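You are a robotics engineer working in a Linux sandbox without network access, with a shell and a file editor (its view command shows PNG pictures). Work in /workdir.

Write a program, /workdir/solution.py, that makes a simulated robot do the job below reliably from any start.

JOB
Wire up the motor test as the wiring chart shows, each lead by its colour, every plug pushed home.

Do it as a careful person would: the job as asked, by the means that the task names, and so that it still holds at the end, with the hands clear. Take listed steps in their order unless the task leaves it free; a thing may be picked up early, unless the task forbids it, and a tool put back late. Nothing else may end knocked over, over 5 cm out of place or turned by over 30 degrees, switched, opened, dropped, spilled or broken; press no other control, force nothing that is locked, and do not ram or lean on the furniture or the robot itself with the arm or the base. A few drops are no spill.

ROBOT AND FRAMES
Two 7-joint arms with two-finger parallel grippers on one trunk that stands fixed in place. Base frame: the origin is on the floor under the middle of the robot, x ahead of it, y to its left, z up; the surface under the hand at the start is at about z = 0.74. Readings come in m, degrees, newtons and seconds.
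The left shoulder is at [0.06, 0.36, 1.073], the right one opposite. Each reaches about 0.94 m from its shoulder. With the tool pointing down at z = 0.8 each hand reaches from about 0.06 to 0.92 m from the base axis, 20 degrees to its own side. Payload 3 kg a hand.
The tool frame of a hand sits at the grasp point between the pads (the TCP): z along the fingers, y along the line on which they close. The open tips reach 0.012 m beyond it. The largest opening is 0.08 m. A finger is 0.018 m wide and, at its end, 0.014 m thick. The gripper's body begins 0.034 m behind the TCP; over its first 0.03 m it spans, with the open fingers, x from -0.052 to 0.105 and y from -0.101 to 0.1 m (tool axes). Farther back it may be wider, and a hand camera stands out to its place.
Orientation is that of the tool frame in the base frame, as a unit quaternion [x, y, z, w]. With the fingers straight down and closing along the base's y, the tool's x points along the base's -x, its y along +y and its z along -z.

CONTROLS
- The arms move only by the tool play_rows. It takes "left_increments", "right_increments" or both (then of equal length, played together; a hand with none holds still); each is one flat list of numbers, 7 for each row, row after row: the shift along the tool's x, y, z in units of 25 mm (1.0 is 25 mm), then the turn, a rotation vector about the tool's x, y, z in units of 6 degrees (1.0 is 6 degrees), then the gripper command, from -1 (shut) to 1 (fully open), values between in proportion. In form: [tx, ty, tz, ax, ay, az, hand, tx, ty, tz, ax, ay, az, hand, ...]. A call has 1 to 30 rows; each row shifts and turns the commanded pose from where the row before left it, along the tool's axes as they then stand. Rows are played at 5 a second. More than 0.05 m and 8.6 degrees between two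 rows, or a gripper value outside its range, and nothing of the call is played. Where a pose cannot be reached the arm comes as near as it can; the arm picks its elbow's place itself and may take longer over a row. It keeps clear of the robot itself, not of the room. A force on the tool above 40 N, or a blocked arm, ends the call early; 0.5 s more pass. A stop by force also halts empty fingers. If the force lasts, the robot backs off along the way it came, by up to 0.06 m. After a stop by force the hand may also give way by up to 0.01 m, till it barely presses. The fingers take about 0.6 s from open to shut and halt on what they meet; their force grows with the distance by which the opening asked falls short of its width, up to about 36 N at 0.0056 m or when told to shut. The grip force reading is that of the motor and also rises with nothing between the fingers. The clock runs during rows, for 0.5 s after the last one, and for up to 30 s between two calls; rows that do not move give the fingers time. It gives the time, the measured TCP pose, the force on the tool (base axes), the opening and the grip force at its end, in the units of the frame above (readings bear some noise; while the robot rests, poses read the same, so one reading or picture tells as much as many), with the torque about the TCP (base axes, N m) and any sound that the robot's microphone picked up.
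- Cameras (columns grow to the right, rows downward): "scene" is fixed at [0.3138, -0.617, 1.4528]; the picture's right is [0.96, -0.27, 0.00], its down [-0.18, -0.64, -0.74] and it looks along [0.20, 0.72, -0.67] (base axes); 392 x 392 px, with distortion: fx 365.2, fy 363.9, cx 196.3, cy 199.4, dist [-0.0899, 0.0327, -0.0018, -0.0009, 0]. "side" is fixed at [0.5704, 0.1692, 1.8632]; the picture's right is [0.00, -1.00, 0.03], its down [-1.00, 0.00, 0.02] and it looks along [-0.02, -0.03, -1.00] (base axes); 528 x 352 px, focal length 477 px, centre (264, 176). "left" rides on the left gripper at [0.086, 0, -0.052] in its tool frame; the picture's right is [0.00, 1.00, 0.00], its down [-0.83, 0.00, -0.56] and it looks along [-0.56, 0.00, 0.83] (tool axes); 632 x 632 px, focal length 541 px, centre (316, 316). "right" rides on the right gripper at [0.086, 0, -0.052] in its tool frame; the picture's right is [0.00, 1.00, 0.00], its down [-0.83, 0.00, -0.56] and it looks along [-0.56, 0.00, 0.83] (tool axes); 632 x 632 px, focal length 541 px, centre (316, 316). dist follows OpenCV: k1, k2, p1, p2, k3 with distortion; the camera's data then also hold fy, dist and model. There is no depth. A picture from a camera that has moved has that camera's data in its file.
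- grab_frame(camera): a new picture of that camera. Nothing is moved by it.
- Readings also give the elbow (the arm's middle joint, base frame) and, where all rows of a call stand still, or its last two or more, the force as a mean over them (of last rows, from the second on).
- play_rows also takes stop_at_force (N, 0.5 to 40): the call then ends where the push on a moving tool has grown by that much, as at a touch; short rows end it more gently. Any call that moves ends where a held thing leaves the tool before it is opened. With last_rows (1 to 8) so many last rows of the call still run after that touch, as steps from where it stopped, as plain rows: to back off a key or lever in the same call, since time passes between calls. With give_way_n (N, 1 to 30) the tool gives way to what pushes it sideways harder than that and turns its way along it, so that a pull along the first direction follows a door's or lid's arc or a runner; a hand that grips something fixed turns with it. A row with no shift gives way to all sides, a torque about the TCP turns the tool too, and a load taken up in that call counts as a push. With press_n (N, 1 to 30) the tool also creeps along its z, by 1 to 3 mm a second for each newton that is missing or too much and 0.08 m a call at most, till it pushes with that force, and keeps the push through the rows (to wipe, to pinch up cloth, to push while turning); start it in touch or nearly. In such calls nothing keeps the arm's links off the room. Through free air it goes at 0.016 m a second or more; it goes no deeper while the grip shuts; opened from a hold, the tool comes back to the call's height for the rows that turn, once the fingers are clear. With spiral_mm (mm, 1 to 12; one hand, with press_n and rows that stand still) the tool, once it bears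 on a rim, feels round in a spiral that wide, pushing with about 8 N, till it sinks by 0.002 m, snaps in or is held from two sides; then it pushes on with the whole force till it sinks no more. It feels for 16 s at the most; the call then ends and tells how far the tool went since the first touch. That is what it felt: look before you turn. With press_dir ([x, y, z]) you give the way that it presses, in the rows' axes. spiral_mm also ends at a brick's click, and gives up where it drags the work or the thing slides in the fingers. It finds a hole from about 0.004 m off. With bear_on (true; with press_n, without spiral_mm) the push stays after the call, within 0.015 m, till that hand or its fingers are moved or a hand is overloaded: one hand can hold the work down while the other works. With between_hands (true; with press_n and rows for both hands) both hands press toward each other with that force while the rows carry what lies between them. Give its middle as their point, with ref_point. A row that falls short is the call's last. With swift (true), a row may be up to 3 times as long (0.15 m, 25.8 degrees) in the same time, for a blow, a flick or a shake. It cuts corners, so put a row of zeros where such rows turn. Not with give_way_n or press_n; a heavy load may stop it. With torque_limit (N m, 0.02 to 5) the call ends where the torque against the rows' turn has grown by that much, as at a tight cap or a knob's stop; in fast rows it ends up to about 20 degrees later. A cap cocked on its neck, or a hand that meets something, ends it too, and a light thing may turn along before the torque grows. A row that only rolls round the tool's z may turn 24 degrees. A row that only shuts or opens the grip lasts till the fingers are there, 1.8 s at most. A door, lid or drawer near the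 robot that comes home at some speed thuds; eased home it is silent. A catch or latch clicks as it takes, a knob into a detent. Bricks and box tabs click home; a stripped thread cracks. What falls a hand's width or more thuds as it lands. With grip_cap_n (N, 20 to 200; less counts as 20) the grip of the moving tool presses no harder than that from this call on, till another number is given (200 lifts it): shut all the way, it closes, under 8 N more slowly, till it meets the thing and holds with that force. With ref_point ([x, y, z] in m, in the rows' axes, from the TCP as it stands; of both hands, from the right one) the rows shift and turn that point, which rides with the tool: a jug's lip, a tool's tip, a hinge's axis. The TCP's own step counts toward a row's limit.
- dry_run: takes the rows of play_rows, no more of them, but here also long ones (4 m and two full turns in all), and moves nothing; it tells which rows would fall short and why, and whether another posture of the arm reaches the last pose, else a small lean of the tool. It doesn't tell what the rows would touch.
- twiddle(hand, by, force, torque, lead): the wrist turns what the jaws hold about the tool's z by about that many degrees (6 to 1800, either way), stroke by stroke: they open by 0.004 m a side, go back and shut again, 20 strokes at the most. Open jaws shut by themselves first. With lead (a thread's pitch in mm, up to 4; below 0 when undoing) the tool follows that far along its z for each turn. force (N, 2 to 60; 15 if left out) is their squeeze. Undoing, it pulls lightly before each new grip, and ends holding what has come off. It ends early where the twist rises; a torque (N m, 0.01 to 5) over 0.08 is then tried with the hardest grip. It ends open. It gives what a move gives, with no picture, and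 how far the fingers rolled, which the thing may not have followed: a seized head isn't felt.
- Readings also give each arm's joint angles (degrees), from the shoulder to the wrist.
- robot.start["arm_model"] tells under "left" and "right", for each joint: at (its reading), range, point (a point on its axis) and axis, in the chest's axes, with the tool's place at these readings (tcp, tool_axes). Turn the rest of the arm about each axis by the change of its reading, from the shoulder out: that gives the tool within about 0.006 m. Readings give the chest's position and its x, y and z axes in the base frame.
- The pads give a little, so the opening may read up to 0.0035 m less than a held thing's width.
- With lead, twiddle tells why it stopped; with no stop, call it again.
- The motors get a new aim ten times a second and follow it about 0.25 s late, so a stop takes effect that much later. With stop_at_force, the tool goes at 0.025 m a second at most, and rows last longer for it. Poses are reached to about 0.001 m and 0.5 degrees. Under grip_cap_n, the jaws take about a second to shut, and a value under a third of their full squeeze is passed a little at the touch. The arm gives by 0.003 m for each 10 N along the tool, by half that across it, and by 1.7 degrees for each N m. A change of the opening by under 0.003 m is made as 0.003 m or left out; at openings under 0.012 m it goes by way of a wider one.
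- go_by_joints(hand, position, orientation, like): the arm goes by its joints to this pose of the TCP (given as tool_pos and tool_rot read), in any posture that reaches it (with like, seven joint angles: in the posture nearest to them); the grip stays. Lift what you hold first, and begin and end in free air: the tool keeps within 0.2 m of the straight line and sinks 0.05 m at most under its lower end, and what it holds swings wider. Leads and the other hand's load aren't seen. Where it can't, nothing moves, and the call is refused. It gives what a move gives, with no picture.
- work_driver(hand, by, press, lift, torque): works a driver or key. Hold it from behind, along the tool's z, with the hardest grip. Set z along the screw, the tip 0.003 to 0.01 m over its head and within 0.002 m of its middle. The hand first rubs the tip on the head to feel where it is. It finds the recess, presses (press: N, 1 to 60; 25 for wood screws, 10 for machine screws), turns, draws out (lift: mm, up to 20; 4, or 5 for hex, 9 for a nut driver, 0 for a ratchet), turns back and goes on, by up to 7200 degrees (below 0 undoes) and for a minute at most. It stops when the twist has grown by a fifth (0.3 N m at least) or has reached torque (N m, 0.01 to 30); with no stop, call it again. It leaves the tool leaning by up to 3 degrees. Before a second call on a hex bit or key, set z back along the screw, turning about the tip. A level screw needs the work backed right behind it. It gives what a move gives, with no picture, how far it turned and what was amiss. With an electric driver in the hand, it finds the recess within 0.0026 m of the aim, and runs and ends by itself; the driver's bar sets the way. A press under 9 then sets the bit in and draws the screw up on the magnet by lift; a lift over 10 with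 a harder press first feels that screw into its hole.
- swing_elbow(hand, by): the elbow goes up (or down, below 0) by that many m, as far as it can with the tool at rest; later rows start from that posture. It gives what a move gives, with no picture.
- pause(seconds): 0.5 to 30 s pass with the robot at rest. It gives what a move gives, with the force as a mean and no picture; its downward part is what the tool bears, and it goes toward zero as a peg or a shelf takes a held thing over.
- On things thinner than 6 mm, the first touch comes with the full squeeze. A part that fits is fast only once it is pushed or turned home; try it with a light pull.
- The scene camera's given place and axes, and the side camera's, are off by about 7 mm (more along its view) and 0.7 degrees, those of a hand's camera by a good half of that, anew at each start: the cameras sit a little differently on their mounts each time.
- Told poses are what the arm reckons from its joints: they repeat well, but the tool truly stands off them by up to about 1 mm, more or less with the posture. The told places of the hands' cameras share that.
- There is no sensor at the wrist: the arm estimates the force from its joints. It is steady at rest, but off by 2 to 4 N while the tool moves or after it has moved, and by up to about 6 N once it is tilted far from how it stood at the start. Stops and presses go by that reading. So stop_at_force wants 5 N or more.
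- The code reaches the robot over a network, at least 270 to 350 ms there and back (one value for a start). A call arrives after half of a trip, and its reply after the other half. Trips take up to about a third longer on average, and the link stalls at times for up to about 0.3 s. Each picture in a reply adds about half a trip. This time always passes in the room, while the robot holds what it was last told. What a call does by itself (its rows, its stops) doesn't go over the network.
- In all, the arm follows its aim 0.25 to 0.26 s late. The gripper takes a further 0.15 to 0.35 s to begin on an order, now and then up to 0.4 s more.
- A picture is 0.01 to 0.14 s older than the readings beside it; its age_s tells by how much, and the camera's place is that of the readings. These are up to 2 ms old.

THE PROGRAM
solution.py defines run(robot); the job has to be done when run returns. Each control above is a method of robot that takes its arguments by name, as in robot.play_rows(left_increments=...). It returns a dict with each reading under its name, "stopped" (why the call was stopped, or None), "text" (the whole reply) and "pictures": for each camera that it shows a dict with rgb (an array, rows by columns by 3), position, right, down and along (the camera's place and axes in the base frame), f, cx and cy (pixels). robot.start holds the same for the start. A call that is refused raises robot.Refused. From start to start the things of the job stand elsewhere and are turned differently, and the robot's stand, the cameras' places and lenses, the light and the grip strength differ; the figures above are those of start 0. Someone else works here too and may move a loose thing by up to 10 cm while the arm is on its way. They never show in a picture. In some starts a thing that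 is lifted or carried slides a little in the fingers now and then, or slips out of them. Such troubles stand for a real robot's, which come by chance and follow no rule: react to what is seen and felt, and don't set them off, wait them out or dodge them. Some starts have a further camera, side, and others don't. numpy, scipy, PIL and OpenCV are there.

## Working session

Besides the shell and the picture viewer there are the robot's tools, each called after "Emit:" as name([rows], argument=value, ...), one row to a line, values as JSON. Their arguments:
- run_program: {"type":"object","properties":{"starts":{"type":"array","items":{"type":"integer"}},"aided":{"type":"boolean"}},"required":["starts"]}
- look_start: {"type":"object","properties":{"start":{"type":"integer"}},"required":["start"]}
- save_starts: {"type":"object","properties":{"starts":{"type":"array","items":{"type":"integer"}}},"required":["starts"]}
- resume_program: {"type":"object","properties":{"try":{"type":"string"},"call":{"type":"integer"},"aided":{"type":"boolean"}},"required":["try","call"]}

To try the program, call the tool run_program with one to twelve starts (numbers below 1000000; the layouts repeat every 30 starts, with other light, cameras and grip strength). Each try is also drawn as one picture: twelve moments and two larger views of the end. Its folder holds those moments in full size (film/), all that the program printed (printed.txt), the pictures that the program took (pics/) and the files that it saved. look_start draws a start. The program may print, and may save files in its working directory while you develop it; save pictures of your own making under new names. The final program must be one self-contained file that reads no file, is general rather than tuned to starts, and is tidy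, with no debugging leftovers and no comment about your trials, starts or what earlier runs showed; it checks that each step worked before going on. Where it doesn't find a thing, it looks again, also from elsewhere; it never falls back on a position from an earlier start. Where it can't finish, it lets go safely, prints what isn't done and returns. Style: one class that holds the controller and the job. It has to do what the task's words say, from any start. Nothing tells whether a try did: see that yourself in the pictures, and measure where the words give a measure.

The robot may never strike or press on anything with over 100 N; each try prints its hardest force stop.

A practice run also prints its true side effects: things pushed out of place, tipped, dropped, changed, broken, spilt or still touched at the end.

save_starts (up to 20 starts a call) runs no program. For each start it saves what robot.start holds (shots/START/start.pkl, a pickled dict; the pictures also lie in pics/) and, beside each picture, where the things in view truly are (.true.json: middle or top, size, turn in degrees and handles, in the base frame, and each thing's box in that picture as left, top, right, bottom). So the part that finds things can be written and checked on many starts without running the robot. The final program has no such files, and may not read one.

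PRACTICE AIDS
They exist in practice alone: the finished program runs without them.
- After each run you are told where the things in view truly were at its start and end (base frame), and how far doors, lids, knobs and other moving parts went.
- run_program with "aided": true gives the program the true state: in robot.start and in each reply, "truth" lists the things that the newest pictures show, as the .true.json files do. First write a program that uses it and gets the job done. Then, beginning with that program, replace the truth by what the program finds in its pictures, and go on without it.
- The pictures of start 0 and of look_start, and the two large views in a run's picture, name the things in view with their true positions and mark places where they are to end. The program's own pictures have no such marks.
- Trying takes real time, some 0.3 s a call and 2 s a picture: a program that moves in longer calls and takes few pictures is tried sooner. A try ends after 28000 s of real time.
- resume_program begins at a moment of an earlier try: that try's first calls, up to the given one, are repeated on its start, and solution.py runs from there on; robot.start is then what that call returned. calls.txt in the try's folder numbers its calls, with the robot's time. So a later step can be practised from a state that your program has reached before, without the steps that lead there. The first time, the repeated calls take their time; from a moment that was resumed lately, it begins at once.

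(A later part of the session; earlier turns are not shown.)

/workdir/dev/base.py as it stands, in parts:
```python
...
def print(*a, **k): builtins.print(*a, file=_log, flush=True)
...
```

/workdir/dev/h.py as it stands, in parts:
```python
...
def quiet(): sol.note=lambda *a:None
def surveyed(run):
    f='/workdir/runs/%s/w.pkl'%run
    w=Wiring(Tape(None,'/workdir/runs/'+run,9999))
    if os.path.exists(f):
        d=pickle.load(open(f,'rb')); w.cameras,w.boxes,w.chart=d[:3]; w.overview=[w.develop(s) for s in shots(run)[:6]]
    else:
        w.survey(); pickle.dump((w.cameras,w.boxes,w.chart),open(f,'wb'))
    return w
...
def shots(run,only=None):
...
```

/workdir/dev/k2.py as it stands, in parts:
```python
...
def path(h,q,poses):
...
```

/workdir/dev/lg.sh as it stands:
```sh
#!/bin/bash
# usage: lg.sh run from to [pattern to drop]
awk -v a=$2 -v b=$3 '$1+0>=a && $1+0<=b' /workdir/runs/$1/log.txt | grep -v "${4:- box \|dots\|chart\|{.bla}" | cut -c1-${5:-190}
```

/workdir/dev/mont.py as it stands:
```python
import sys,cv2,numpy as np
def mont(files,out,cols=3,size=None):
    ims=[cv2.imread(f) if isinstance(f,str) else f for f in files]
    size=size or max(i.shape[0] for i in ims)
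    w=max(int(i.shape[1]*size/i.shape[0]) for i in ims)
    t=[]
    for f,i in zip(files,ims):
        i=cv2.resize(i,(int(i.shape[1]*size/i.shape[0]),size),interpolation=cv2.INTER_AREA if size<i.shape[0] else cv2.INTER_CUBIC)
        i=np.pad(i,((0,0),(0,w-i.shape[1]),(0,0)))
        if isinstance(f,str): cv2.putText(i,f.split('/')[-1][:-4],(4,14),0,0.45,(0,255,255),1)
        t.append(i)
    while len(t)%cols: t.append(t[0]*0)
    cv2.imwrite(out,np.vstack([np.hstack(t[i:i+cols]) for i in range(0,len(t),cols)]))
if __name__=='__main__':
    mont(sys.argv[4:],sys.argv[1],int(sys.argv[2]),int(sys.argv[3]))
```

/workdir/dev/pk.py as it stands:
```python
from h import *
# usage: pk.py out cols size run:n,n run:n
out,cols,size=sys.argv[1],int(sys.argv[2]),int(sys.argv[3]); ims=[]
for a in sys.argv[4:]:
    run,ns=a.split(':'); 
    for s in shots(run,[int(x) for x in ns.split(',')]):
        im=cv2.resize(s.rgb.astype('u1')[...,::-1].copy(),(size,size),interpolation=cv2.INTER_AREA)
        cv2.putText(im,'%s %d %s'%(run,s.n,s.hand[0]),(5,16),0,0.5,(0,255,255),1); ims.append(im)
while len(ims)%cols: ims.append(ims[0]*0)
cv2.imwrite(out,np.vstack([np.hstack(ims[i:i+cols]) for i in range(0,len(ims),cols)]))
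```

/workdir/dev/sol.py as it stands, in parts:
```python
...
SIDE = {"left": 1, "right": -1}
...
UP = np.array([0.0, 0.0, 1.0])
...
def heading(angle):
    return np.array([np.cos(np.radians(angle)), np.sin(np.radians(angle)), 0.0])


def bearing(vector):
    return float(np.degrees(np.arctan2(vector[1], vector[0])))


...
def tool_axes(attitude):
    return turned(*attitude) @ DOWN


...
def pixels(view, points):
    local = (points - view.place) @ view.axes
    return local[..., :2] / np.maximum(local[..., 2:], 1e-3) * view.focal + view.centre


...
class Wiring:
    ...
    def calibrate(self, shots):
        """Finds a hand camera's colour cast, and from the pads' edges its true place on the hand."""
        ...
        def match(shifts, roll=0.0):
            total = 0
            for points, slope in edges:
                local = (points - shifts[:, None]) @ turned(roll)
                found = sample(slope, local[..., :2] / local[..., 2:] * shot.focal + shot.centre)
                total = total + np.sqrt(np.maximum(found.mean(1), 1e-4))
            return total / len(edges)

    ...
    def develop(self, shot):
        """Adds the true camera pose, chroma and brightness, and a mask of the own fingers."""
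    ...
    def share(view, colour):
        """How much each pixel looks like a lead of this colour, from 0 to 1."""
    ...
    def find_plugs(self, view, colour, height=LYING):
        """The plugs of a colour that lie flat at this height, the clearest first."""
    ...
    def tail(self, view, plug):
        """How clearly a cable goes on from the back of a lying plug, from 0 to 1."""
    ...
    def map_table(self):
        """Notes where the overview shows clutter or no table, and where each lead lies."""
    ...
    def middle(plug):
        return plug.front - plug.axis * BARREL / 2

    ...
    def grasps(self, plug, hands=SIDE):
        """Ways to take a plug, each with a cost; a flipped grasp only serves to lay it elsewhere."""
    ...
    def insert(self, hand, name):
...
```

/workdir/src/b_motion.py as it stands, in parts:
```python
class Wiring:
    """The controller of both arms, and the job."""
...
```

View /workdir/v/a.png

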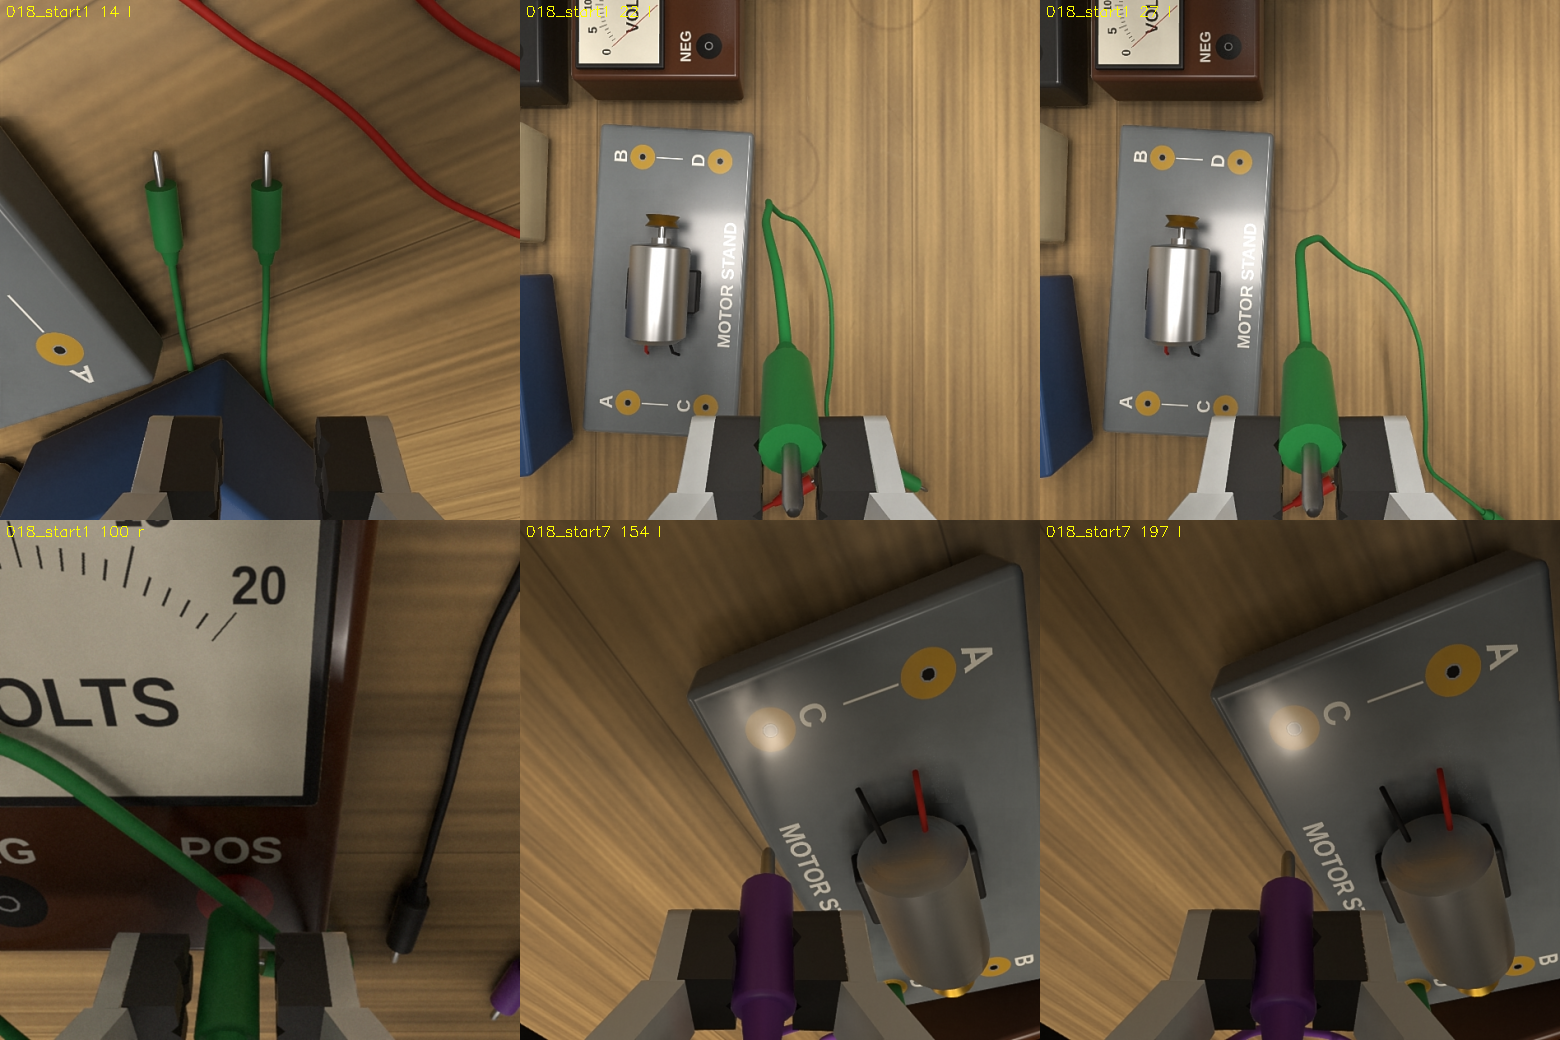

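```bash
cd /workdir/dev; ls ../runs | tr '\n' ' '; cat t5.py; python3 - <<'E'
from h import *
import re
quiet()
out=[]
for run in sorted(os.listdir('/workdir/runs')):
    if run[:3]<'016' or not os.path.exists('/workdir/runs/%s/log.txt'%run): continue
    L=open('/workdir/runs/%s/log.txt'%run).read().splitlines()
    col=None; want={}
    for l in L:
        m=re.match(r'\s*(\d+)\s+\d+ ===== (\w+)',l)
        if m: col=m[2]
        m=re.match(r'\s*(\d+)\s+\d+ held .*front \[(.*?)\] slant (\S+)',l)
        if m: want[int(m[1])]=(col,[float(x) for x in m[2].split()],float(m[3]))
    try: w=surveyed(run)
    except BaseException as e: print(run,'skip',e); continue
    n=0
    for s in shots(run,set(want)):
        col,front,slant=want[s.n]
        tr=[x for x in (s.truth or []) if x['name']==col+' plug' and np.linalg.norm(np.array(x['centre'])-s.tool)<0.04]
        s.truth=tr[0] if tr else None; s.run=run; s.colour=col; s.front=np.array(front)/1000; s.slant=slant; s.camera=w.cameras[s.hand]
        s.rgb=cv2.imencode('.png',s.rgb.astype('u1'))[1]
        out.append(s); n+=1
    print(run,n)
pickle.dump(out,open('held.pkl','wb'))
E
```

```text
003_start0 004_start0 005_start0 006_start0 007_start0 008_start0 008_start13 008_start16 008_start17 008_start21 008_start6 009_start0 010_start0 011_start0 012_start0 012_start1 012_start2 012_start3 012_start4 012_start5 012_start6 012_start7 012_start8 012_start9 013_start0 013_start1 013_start2 013_start3 013_start4 013_start5 013_start6 013_start7 013_start8 013_start9 014_start0 014_start3 014_start6 015_start3 016_start3 017_start1 017_start2 017_start3 017_start6 018_start0 018_start1 018_start3 018_start7 from h import *
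quiet()
import re
for run in ('014_start0','014_start3','014_start6'):
    w=Wiring(Tape(None,'/workdir/runs/'+run,9999)); ss=shots(run)
    w.cameras={h:w.calibrate([s for s in ss[:6] if s.hand==h]) for h in SIDE}
    log=open('/workdir/runs/%s/log.txt'%run).read().splitlines()
    col=None; info={}
    for l in log:
        p=l.split()
        if len(p)>3 and p[2]=='=====': col=p[3]
        if len(p)>3 and p[2]=='held' and float(re.search(r'slant (\S+)',l).group(1))<45: info[int(p[0])]=col
    for s in ss:
        if s.n not in info: continue
        v=w.develop(s); c=info[s.n]
        tr=[t for t in s.truth or [] if t['name']==c+' plug' and np.linalg.norm(np.array(t['centre'])-s.tool)<0.04]
        if tr:
            t=tr[0]; ax=heading(t['yaw']-90)*np.sin(np.radians(t['tilt']))-UP*np.cos(np.radians(t['tilt']))
            tf=(np.array(t['centre'])+ax*0.011-s.tool)@s.tool_axes*1000; la=ax@s.tool_axes
        else: tf=np.zeros(3)+np.nan; la=np.array([0,0,1.])
        hand_tilt=np.degrees(np.arccos(-s.tool_axes[2,2]))
        out=''
        for lee in (0.3,10):
            axis=s.tool_axes[:,2]; side=s.tool_axes[:,1]; frame=np.column_stack([axis,side,np.cross(axis,side)])
            f=w.fit_plug([v],Thing(colour=c,front=s.tool+axis*PROUD,axis=axis),frame,(2,1,1.5,lee,1))
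            out+=' | %s sl %5.1f s %.2f f %.2f'%(((f.front-s.tool)@s.tool_axes*1000).round(1),np.degrees(np.arctan2(*(f.axis@s.tool_axes)[::2])),f.sides,f.face)
        print(run[4:],s.n,s.hand[0],c[:3],'w%.0f'%(s.width*1000),'ht %.0f'%hand_tilt,'T',tf.round(1),tr and tr[0]['tilt'],'sl %.0f'%np.degrees(np.arctan2(la[0],la[2])),out)
016_start3 skip [Errno 2] No such file or directory: '/workdir/runs/016_start3/tape.pkl'
017_start1 skip (10, 'play_rows', 'go_by_joints')
017_start2 skip (10, 'play_rows', 'go_by_joints')
017_start3 skip (10, 'play_rows', 'go_by_joints')
017_start6 skip (10, 'play_rows', 'go_by_joints')
018_start0 54
018_start1 10
018_start3 52
018_start7 21
```

```bash
cd /workdir/dev; cat > mkheld.py <<'E'
from h import *
import re
quiet()
out=[]
for run in sorted(os.listdir('/workdir/runs')):
    d='/workdir/runs/%s/'%run
    if run[:3]<'014' or not os.path.exists(d+'log.txt') or not os.path.exists(d+'tape.pkl'): continue
    if os.path.exists(d+'held.pkl'): out+=pickle.load(open(d+'held.pkl','rb')); continue
    L=open(d+'log.txt').read().splitlines()
    col=None; want={}
    for l in L:
        m=re.match(r'\s*(\d+)\s+\d+ ===== (\w+)',l)
        if m: col=m[2]
        m=re.match(r'\s*(\d+)\s+\d+ held .*front \[(.*?)\] slant (\S+)',l)
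        if m: want[int(m[1])]=(col,[float(x) for x in m[2].split()],float(m[3]))
    ss=shots(run,set(want)|set(range(10))); first=[s for s in ss if s.n<10][:6]
    w=Wiring.__new__(Wiring)
    cams={h:w.calibrate([s for s in first if s.hand==h]) for h in SIDE}
    mine=[]
    for s in ss:
        if s.n not in want: continue
        col,front,slant=want[s.n]
        tr=[x for x in (s.truth or []) if x['name']==col+' plug' and np.linalg.norm(np.array(x['centre'])-s.tool)<0.04]
        s.truth=tr[0] if tr else None; s.run=run; s.colour=col; s.front=np.array(front)/1000; s.slant=slant; s.camera=cams[s.hand]
        s.rgb=cv2.imencode('.png',s.rgb.astype('u1'))[1]
        mine.append(s)
    pickle.dump(mine,open(d+'held.pkl','wb')); out+=mine
    print(run,len(mine))
pickle.dump(out,open('held.pkl','wb'))
E
python3 mkheld.py; cat > hv.py <<'E'
from h import *
quiet()
def load():
    S=pickle.load(open('/workdir/dev/held.pkl','rb')); return S
W=Wiring.__new__(Wiring)
def dev(s):
    t=Thing(**vars(s)); t.rgb=cv2.imdecode(s.rgb,1).astype('f4'); W.cameras={s.hand:s.camera}; return W.develop(t)
def truth(s):
    t=s.truth
    if not t: return None
    ax=heading(t['yaw']-90)*np.sin(np.radians(t['tilt']))-UP*np.cos(np.radians(t['tilt']))
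    return ax,np.array(t['centre'])
def crop(v,draw=None,k=2,gam=0.6):
    c=pixels(v,v.tool+v.tool_axes@[0.004,0,0.01]).astype(int)
    im=(255*np.clip(v.rgb/ max(np.percentile(v.rgb,98),100),0,1)**gam).astype('u1')[...,::-1].copy()
    im=cv2.resize(im,None,fx=k,fy=k,interpolation=cv2.INTER_CUBIC)
    if draw: draw(im,k)
    x0=max(c[0]-60,0); y0=632-270
    im=im[y0*k:632*k,x0*k:(x0+120)*k].copy()
    cv2.putText(im,'%s %d'%(v.run[1:3]+'s'+v.run[9:],v.n),(3,14),0,0.5,(0,255,255),1)
    return im
def sheet(ims,cols,out='/workdir/v/a.png'):
    ims=list(ims)
    while len(ims)%cols: ims.append(ims[0]*0)
    cv2.imwrite(out,np.vstack([np.hstack(ims[i:i+cols]) for i in range(0,len(ims),cols)]))
E
python3 - <<'E'
import sys; sys.path.insert(0,'/workdir/dev')
from hv import *
S=load(); from collections import Counter
print(len(S),Counter((s.colour,abs(s.slant)>45) for s in S))
B=[s for s in S if s.colour=='black']
sheet([crop(dev(s)) for s in B[:24]],8)
E
```

```text
014_start0 19
014_start3 44
014_start6 24
017_start1 29
017_start2 28
017_start3 22
017_start6 40
018_start0 54
018_start1 10
018_start3 52
018_start7 21
343 Counter({('purple', False): 80, ('green', False): 70, ('black', False): 31, ('green', True): 30, ('purple', True): 29, ('blue', False): 22, ('red', False): 17, ('yellow', False): 17, ('black', True): 16, ('blue', True): 12, ('red', True): 11, ('yellow', True): 8})
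```

View /workdir/v/a.png

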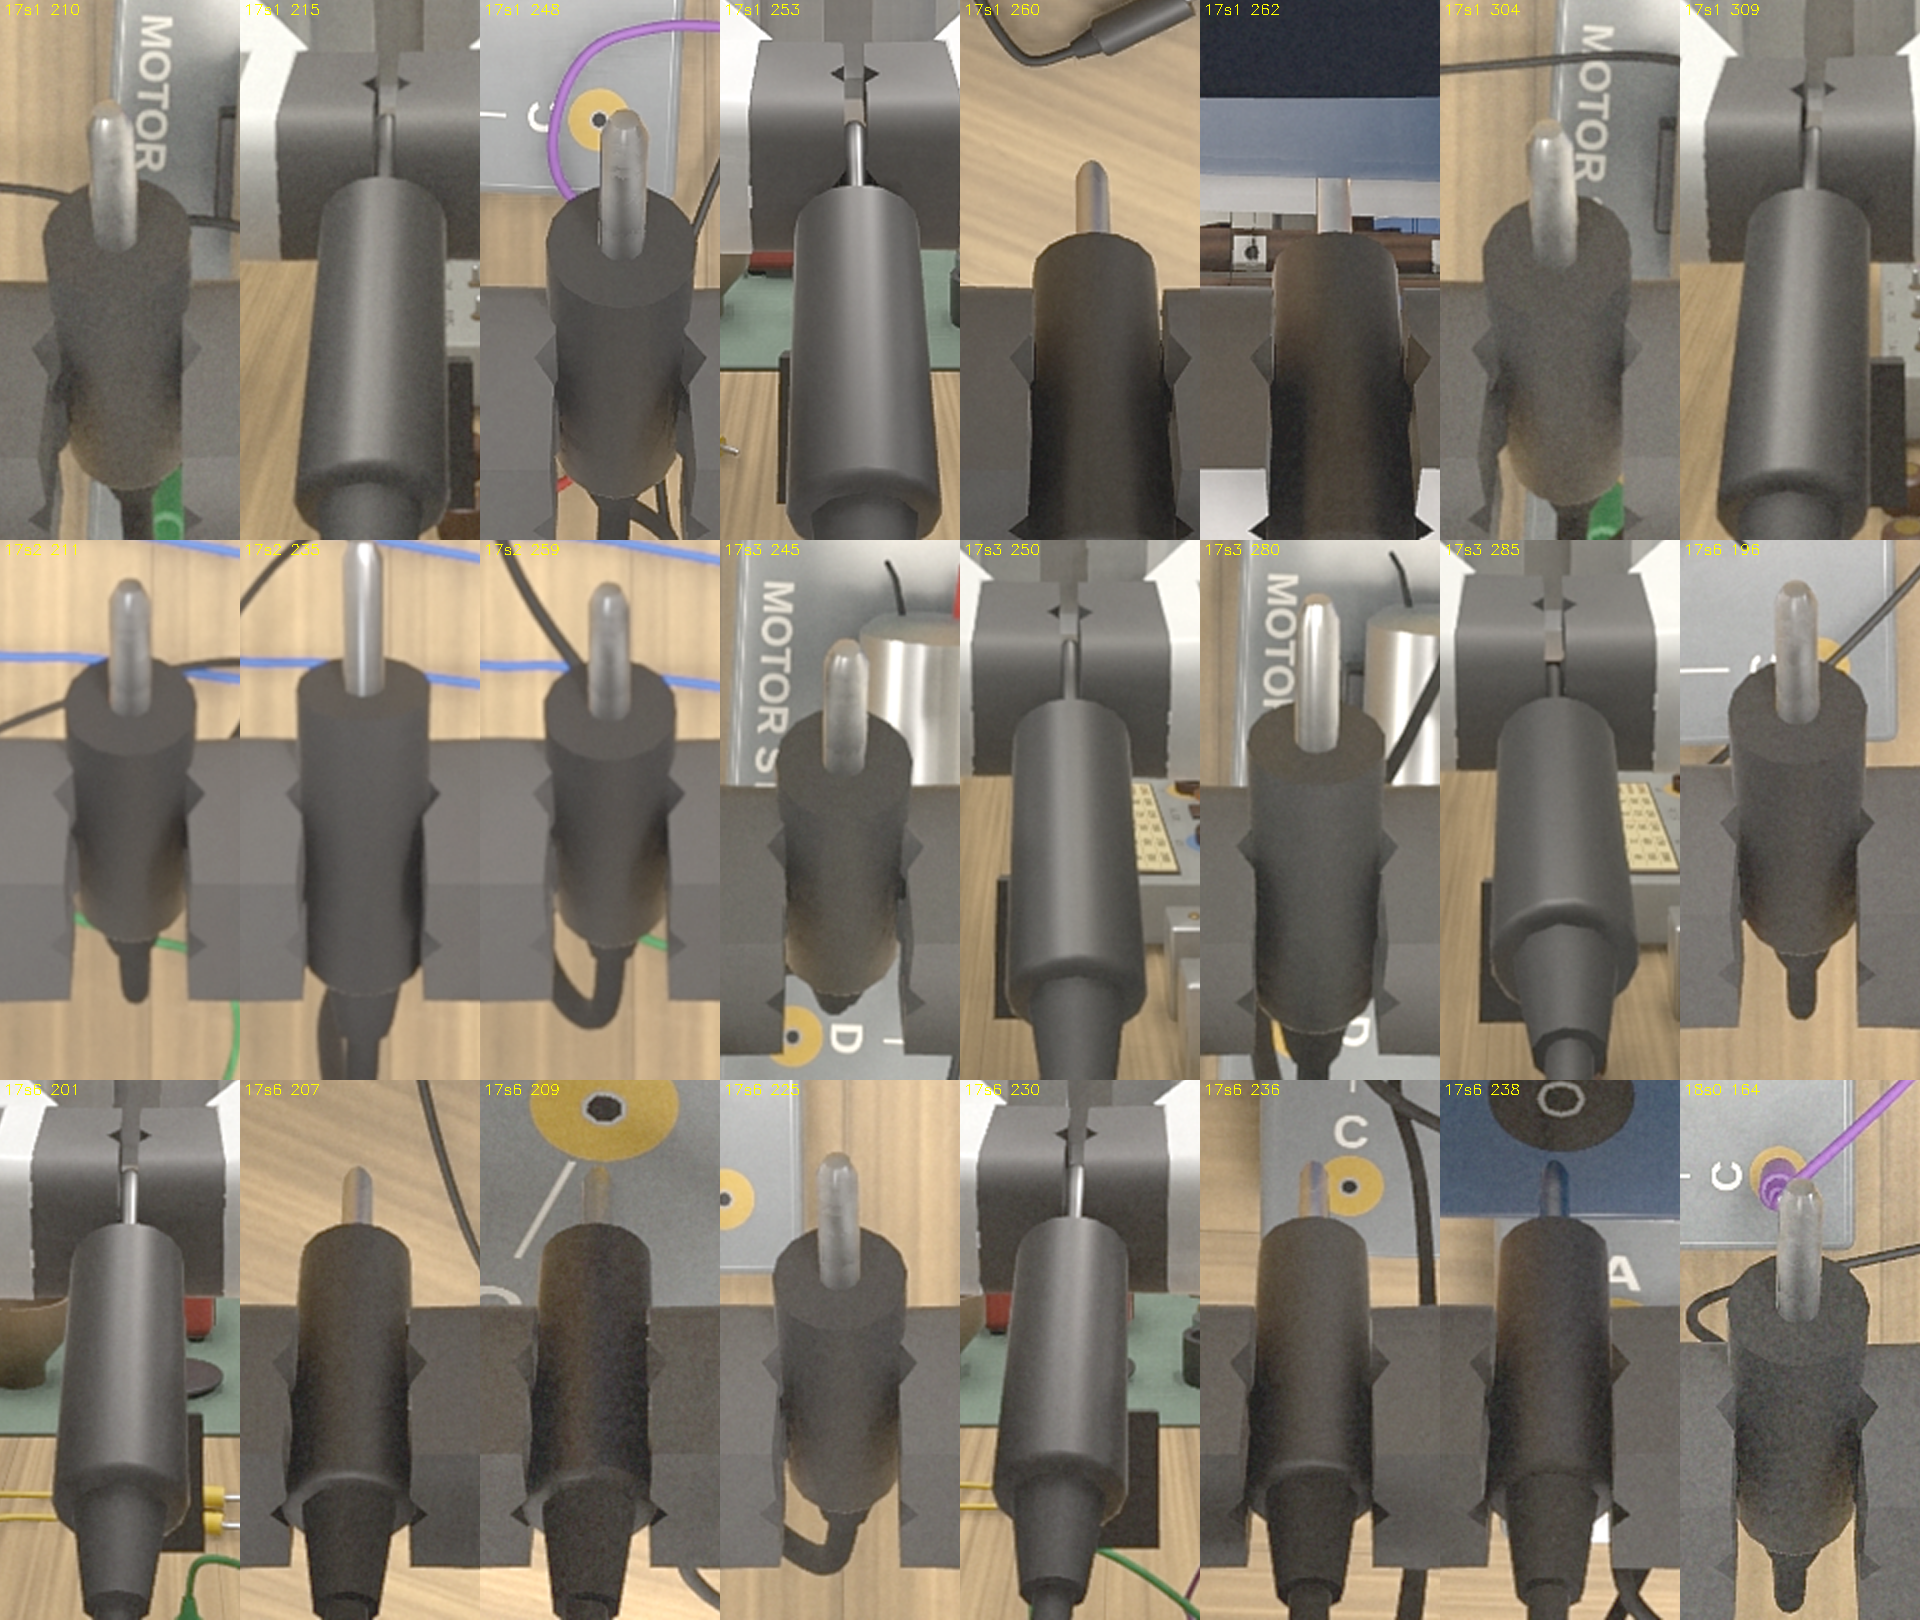

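```bash
cd /workdir/dev; python3 pk.py ../v/a.png 4 450 018_start1:68,71,79,84,92,94,106,120,123,127,131,135; dev=1; ../dev/lg.sh 018_start1 116 146 ' box ' 150 | head -40
```

```text
116  248 home voltmeter POS True [ 0.3 -0.2 19.3]
117  250    fingers right 0.024 0.0242 0.0
118  252    move right [ 0.5275 -0.1353  0.99  ] [180.  -0.  -0.] err [-0.7  0.9 -0.8] F [ 1.9  1.1 -0.2] w 0.0242 q [   7    1   18  130    0   49 -1
118  252 ===== green ['stand D']
119  254    swing right [ 0.42 -0.48  1.1 ] [90.  0.  0.] [ -17  -31   -1  145   -1   66 -108] None
120  259    swing left [0.3382 0.04   1.0511] [ 0.  0. 15.] [ 60 -14 -15 136   8  69  43] None
121  260    move left [0.3382 0.04   1.0511] [ 0.  0. 15.] err [ 0.2 -0.1  0.5] F [ 2.9  1.6 -0.8] w 0.0442 q [ 60 -14 -15 136   8  69  43]
123  263    move left [ 0.3882 -0.12    1.0511] [ 0.  0. 15.] err [ 0.1  0.2 -0.3] F [ 0.  -0.3 -0.6] w 0.0442 q [ 62  12 -11 105  15  74  46]
125  267    move left [0.3882 0.22   1.0511] [ 0.  0. 15.] err [ 0.9  0.1 -0.2] F [ 1.7  1.1 -0.5] w 0.0442 q [ 49 -27 -27 144  -5  74  28]
127  271    swing left [0.6382 0.05   1.0511] [ 0.  0. 15.] [23 30  4 78  4 86 26] None
128  272    move left [0.6382 0.05   1.0511] [ 0.  0. 15.] err [0.  0.6 0. ] F [ 1.2 -0.2 -0.2] w 0.0442 q [23 30  4 78  5 86 26]
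130  277    swing left [0.42 0.48 1.1 ] [-90.   0.   0.] [ -17  -31   -2  145   -1   66 -108] None
131  281    swing right [ 0.3382 -0.4     1.0511] [ 0.  0. 15.] [ -7 -38   0 155  -2  78  -6] None
132  282    move right [ 0.3382 -0.4     1.0511] [ 0.  0. 15.] err [-0.3 -0.2 -0.1] F [0.2 0.5 0.3] w 0.0442 q [ -7 -38   0 155  -2  78  -6]
134  286    swing right [ 0.42 -0.48  1.1 ] [90.  0.  0.] [ -17  -31   -2  145   -1   66 -108] None
135  289    swing left [0.3382 0.5    1.0511] [ 0.  0. 15.] [-24 -33   1 151  -6  76 -21] None
136  290    move left [0.3382 0.5    1.0511] [ 0.  0. 15.] err [-0.4  0.3 -0.8] F [0.5 0.9 0. ] w 0.0442 q [-24 -33   1 151  -6  75 -21]
138  294    swing left [0.42 0.48 1.1 ] [-90.   0.   0.] [ -17  -31   -2  145   -1   66 -108] None
139  298    swing right [ 0.5982 -0.32    1.0511] [ 0.  0. 15.] [ -1   8   5 108   0  78   4] None
140  299    move right [ 0.5982 -0.32    1.0511] [ 0.  0. 15.] err [ 0.3 -0.1 -0.9] F [0.9 0.6 0. ] w 0.0442 q [ -1   9   5 108   0  78   4]
142  303    swing right [ 0.42 -0.48  1.1 ] [90.  0.  0.] [ -17  -31   -2  145   -1   66 -108] None
143  307    swing left [0.5982 0.42   1.0511] [ 0.  0. 15.] [ -5   9  -1 108  -1  78  -5] None
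144  308    move left [0.5982 0.42   1.0511] [ 0.  0. 15.] err [0.  0.2 0. ] F [0.  1.3 0.5] w 0.0442 q [ -5   9  -1 108  -1  78  -6]
145  308 SETBACK no green plug could be found and taken
145  308 ===== green ['stand D']
146  312    move left [0.3382 0.04   1.0511] [ 0.  0. 15.] err [0.  1.1 0. ] F [0.6 0.2 0.7] w 0.0442 q [ 23 -15  21 135  16  71  35]
```

View /workdir/v/a.png

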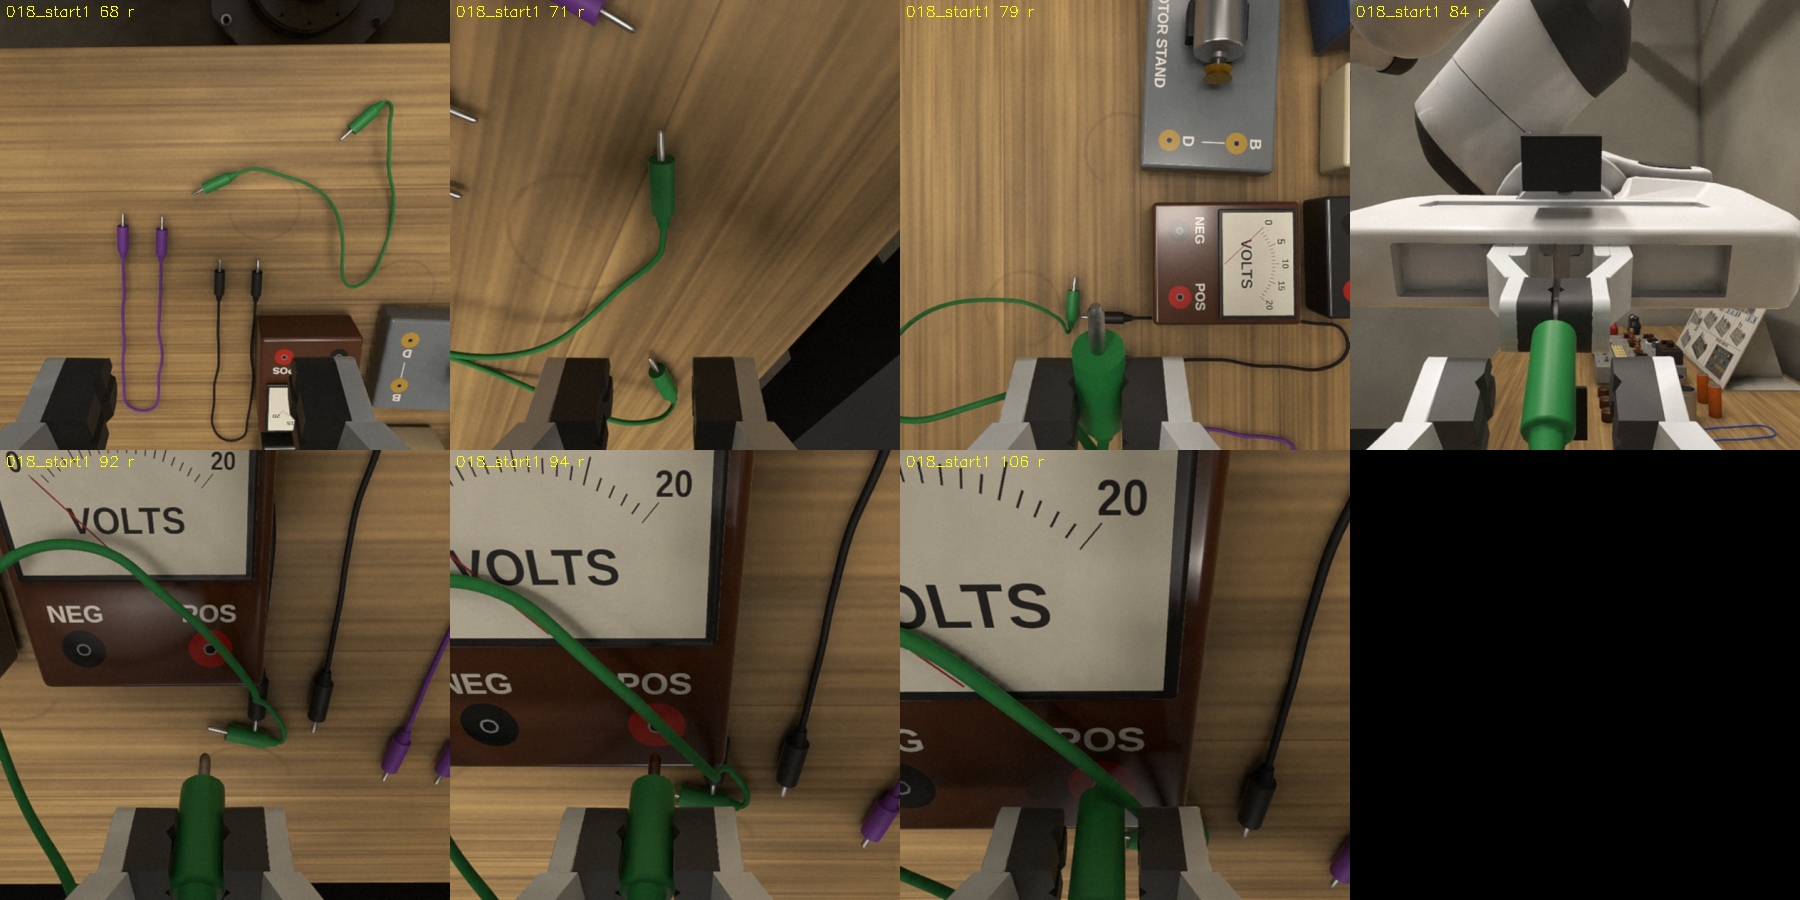

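View /workdir/runs/018_start1/film.png

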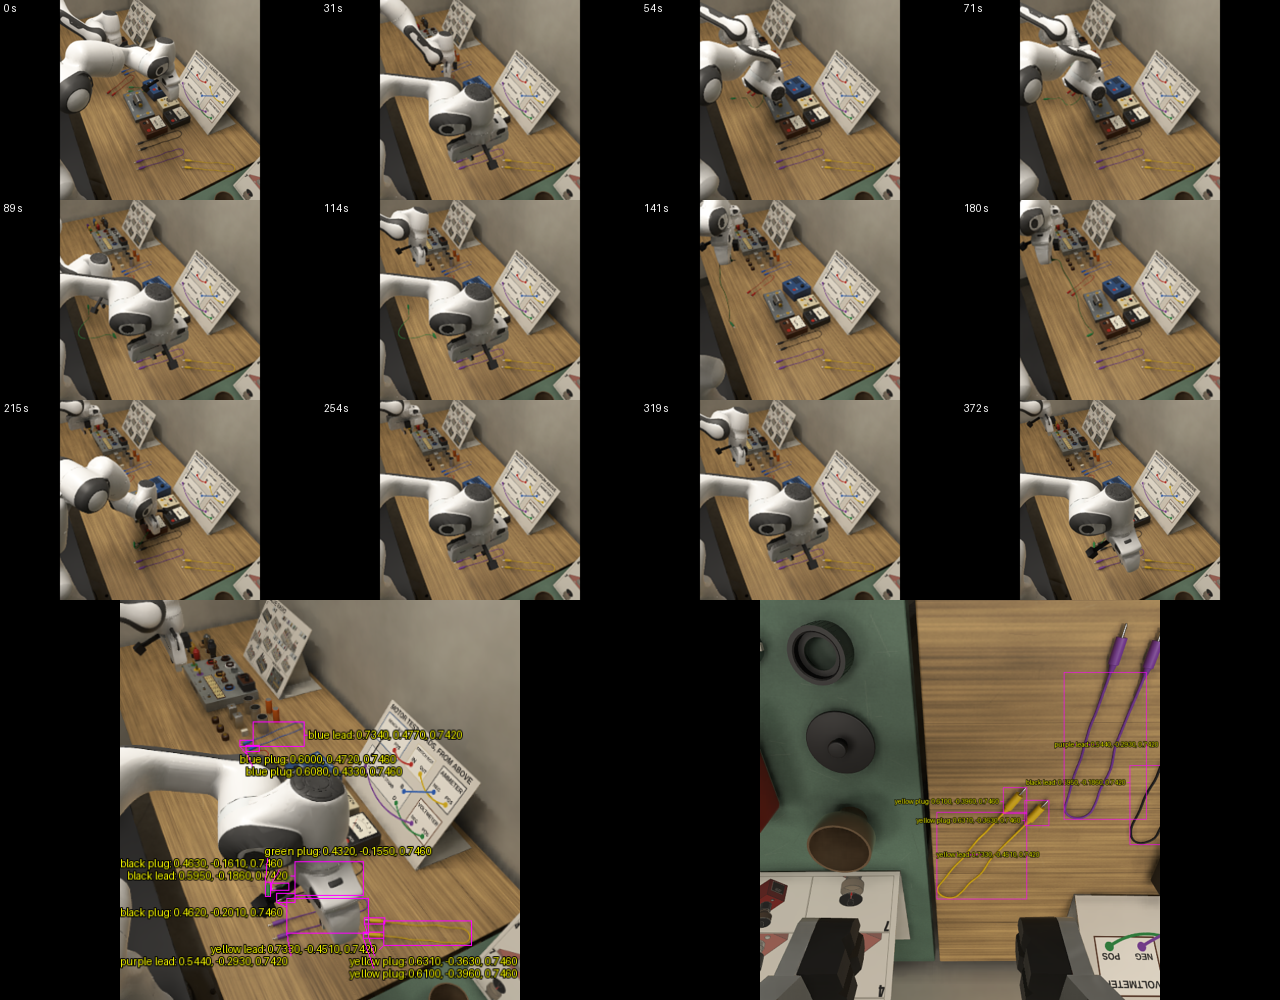

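```bash
cd /workdir/dev; python3 - <<'E'
from h import *
w=surveyed('018_start1'); w.map_table()
w.home={'voltmeter POS':'green'}
for s in shots('018_start1',[122,124,129,147,149]):
    v=w.develop(s)
    ps=w.find_plugs(v,'green')
    print(s.n,[(w.middle(p).round(3),round(bearing(p.axis)),round(p.score,2),round(p.sides,2),round(p.face,2),round(w.tail(v,p),2)) for p in ps])
    for p in ps[:1]:
        p.view=v; g=w.grasps(p); print(len(g),[(x.hand,x.attitude,round(x.cost,1)) for x in sorted(g,key=lambda x:x.cost)[:3]])
E
python3 pk.py ../v/a.png 2 632 018_start1:122,124; cd ..; dev/lg.sh 018_start3 200 232 ' box ' 170 | grep -v "   move\|   swing"
```

```text
122 [(array([ 0.432, -0.159,  0.746]), 71, np.float64(0.4), 0.71, 1.0, 0.38), (array([ 0.576, -0.166,  0.746]), 151, np.float64(0.24), 0.45, 1.0, 0.83)]
84 [('left', array([-108.881,    0.   ,    0.   ]), np.float64(5.0)), ('left', array([-108.881,    3.   ,    0.   ]), np.float64(5.8)), ('left', array([-108.881,   -3.   ,    0.   ]), np.float64(5.8))]
124 [(array([ 0.432, -0.158,  0.746]), 70, np.float64(0.39), 1.0, 1.0, 0.07)]
90 [('left', array([-110.3285,    0.    ,    0.    ]), np.float64(5.0)), ('left', array([-110.3285,    3.    ,    0.    ]), np.float64(5.7)), ('left', array([-110.3285,   -3.    ,    0.    ]), np.float64(5.7))]
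129 []
147 [(array([ 0.432, -0.158,  0.746]), 72, np.float64(0.39), 0.75, 0.92, 0.38), (array([ 0.576, -0.166,  0.746]), 151, np.float64(0.25), 0.42, 1.0, 0.88)]
74 [('left', array([-108.1622,    0.    ,    0.    ]), np.float64(4.9)), ('left', array([-108.1622,    3.    ,    0.    ]), np.float64(5.6)), ('left', array([-108.1622,   -3.    ,    0.    ]), np.float64(5.7))]
149 [(array([ 0.431, -0.159,  0.746]), 70, np.float64(0.4), 1.0, 1.0, 0.08)]
90 [('left', array([-110.2293,    0.    ,    0.    ]), np.float64(5.0)), ('left', array([-110.2293,    3.    ,    0.    ]), np.float64(5.7)), ('left', array([-110.2293,   -3.    ,    0.    ]), np.float64(5.8))]
205  422 grasp black left [ 0.4118 -0.04    0.7553] [-45.   0.   0.] cost 2.4 score 0.83 [ 0.4118 -0.04    0.7461] 135 TRUE [([0.407, -0.036, 0.751], -38.0, 69), ([0.591,
208  428    fingers left 0 0.011 39.8
212  437 held 1 score 0.51 sides 0.28 face 0.67 front [16.4  0.9  8.4] slant 90.2 TRUE [[8.1, -0.1, 5.3, 86.0, 106]]
214  441    fingers right 0 0.0023 39.9
215  443    fingers left 0.03 0.03 0.1
217  446 held 15 score 0.31 sides 0.52 face 0.17 front [ 4.6  1.8 20.8] slant 0.0 TRUE [[3.1, 1.1, 12.7, 86.0, 106]]
218  448    fingers left 0 0.011 39.4
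219  450    fingers right 0.026 0.0262 0.0
221  456 insert supply NEG left yaw -181.62935215707427
224  464 held 1 score 0.68 sides 0.28 face 0.94 front [ 1.2  1.2 23.3] slant -0.0 TRUE [[3.6, -0.5, 12.5, -168.0, 18]]
224  464 ring [1.6 1.  0. ] 0.44
226  466 held 1 score 0.59 sides 0.27 face 0.81 front [ 0.4  1.2 23.3] slant -0.0 TRUE [[3.5, -0.1, 12.9, -168.0, 18]]
226  466 ring [ 0.  -0.4  0. ] 0.41
228  469 peck (0, 0) start [0.1 0.1 2.6] end [ 0.4  0.1 -2.2] depth 2.2 F [-3.   0.6  6.1]
229  471 peck (0, 0) start [0.1 0.1 2.6] end [ 0.8 -0.1 -2.4] depth 2.4 F [-3.1  1.3 11.6]
232  474 peck (0, 0) start [0.3 0.3 3.4] end [ 0.4 -0.4 -0.7] depth 3.1 F [-4.5 -0.2  8.9]
```

View /workdir/v/a.png

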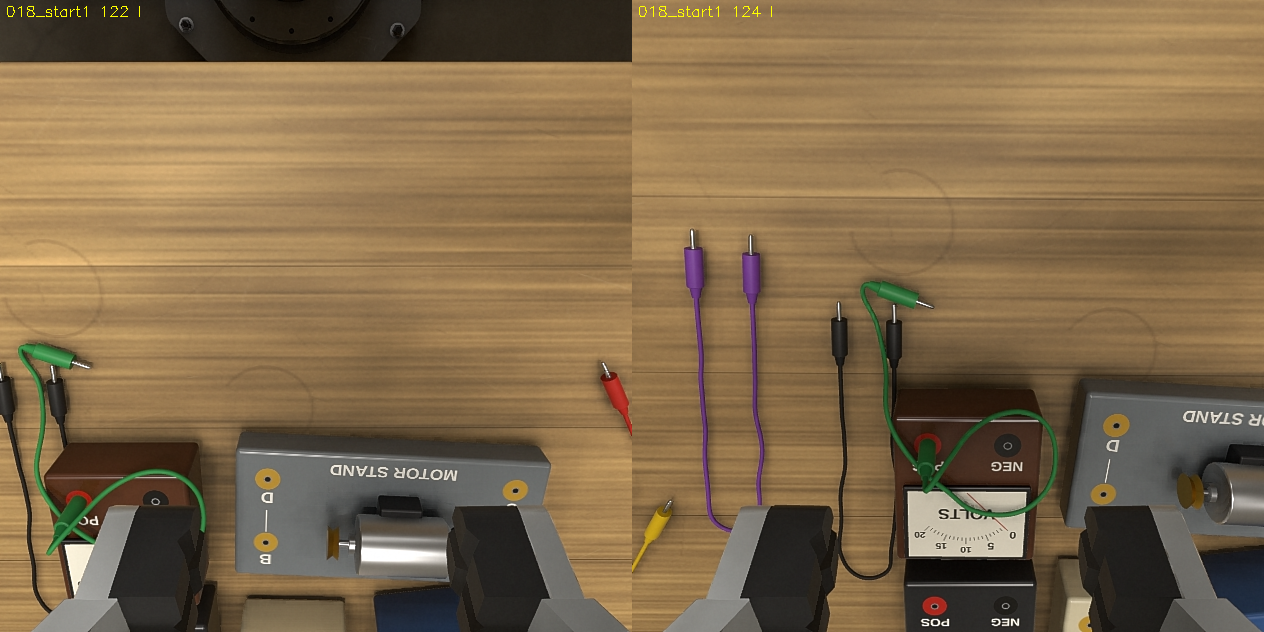

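```bash
cd /workdir/dev; python3 - <<'E'
import sys; sys.path.insert(0,'/workdir/dev')
from hv import *
S=load()
B=[s for s in S if s.colour=='black']
ims=[]
for s in B[23:47]:
    v=dev(s); a=crop(v,k=1)
    sh=W.share(v,'black'); v2=Thing(**vars(v)); v2.rgb=np.dstack([sh*255,sh*255,(1-v.free)*90+sh*160])
    ims+=[a,crop(v2,k=1,gam=1)]
sheet(ims,16)
E
```

```text
(no output)
```

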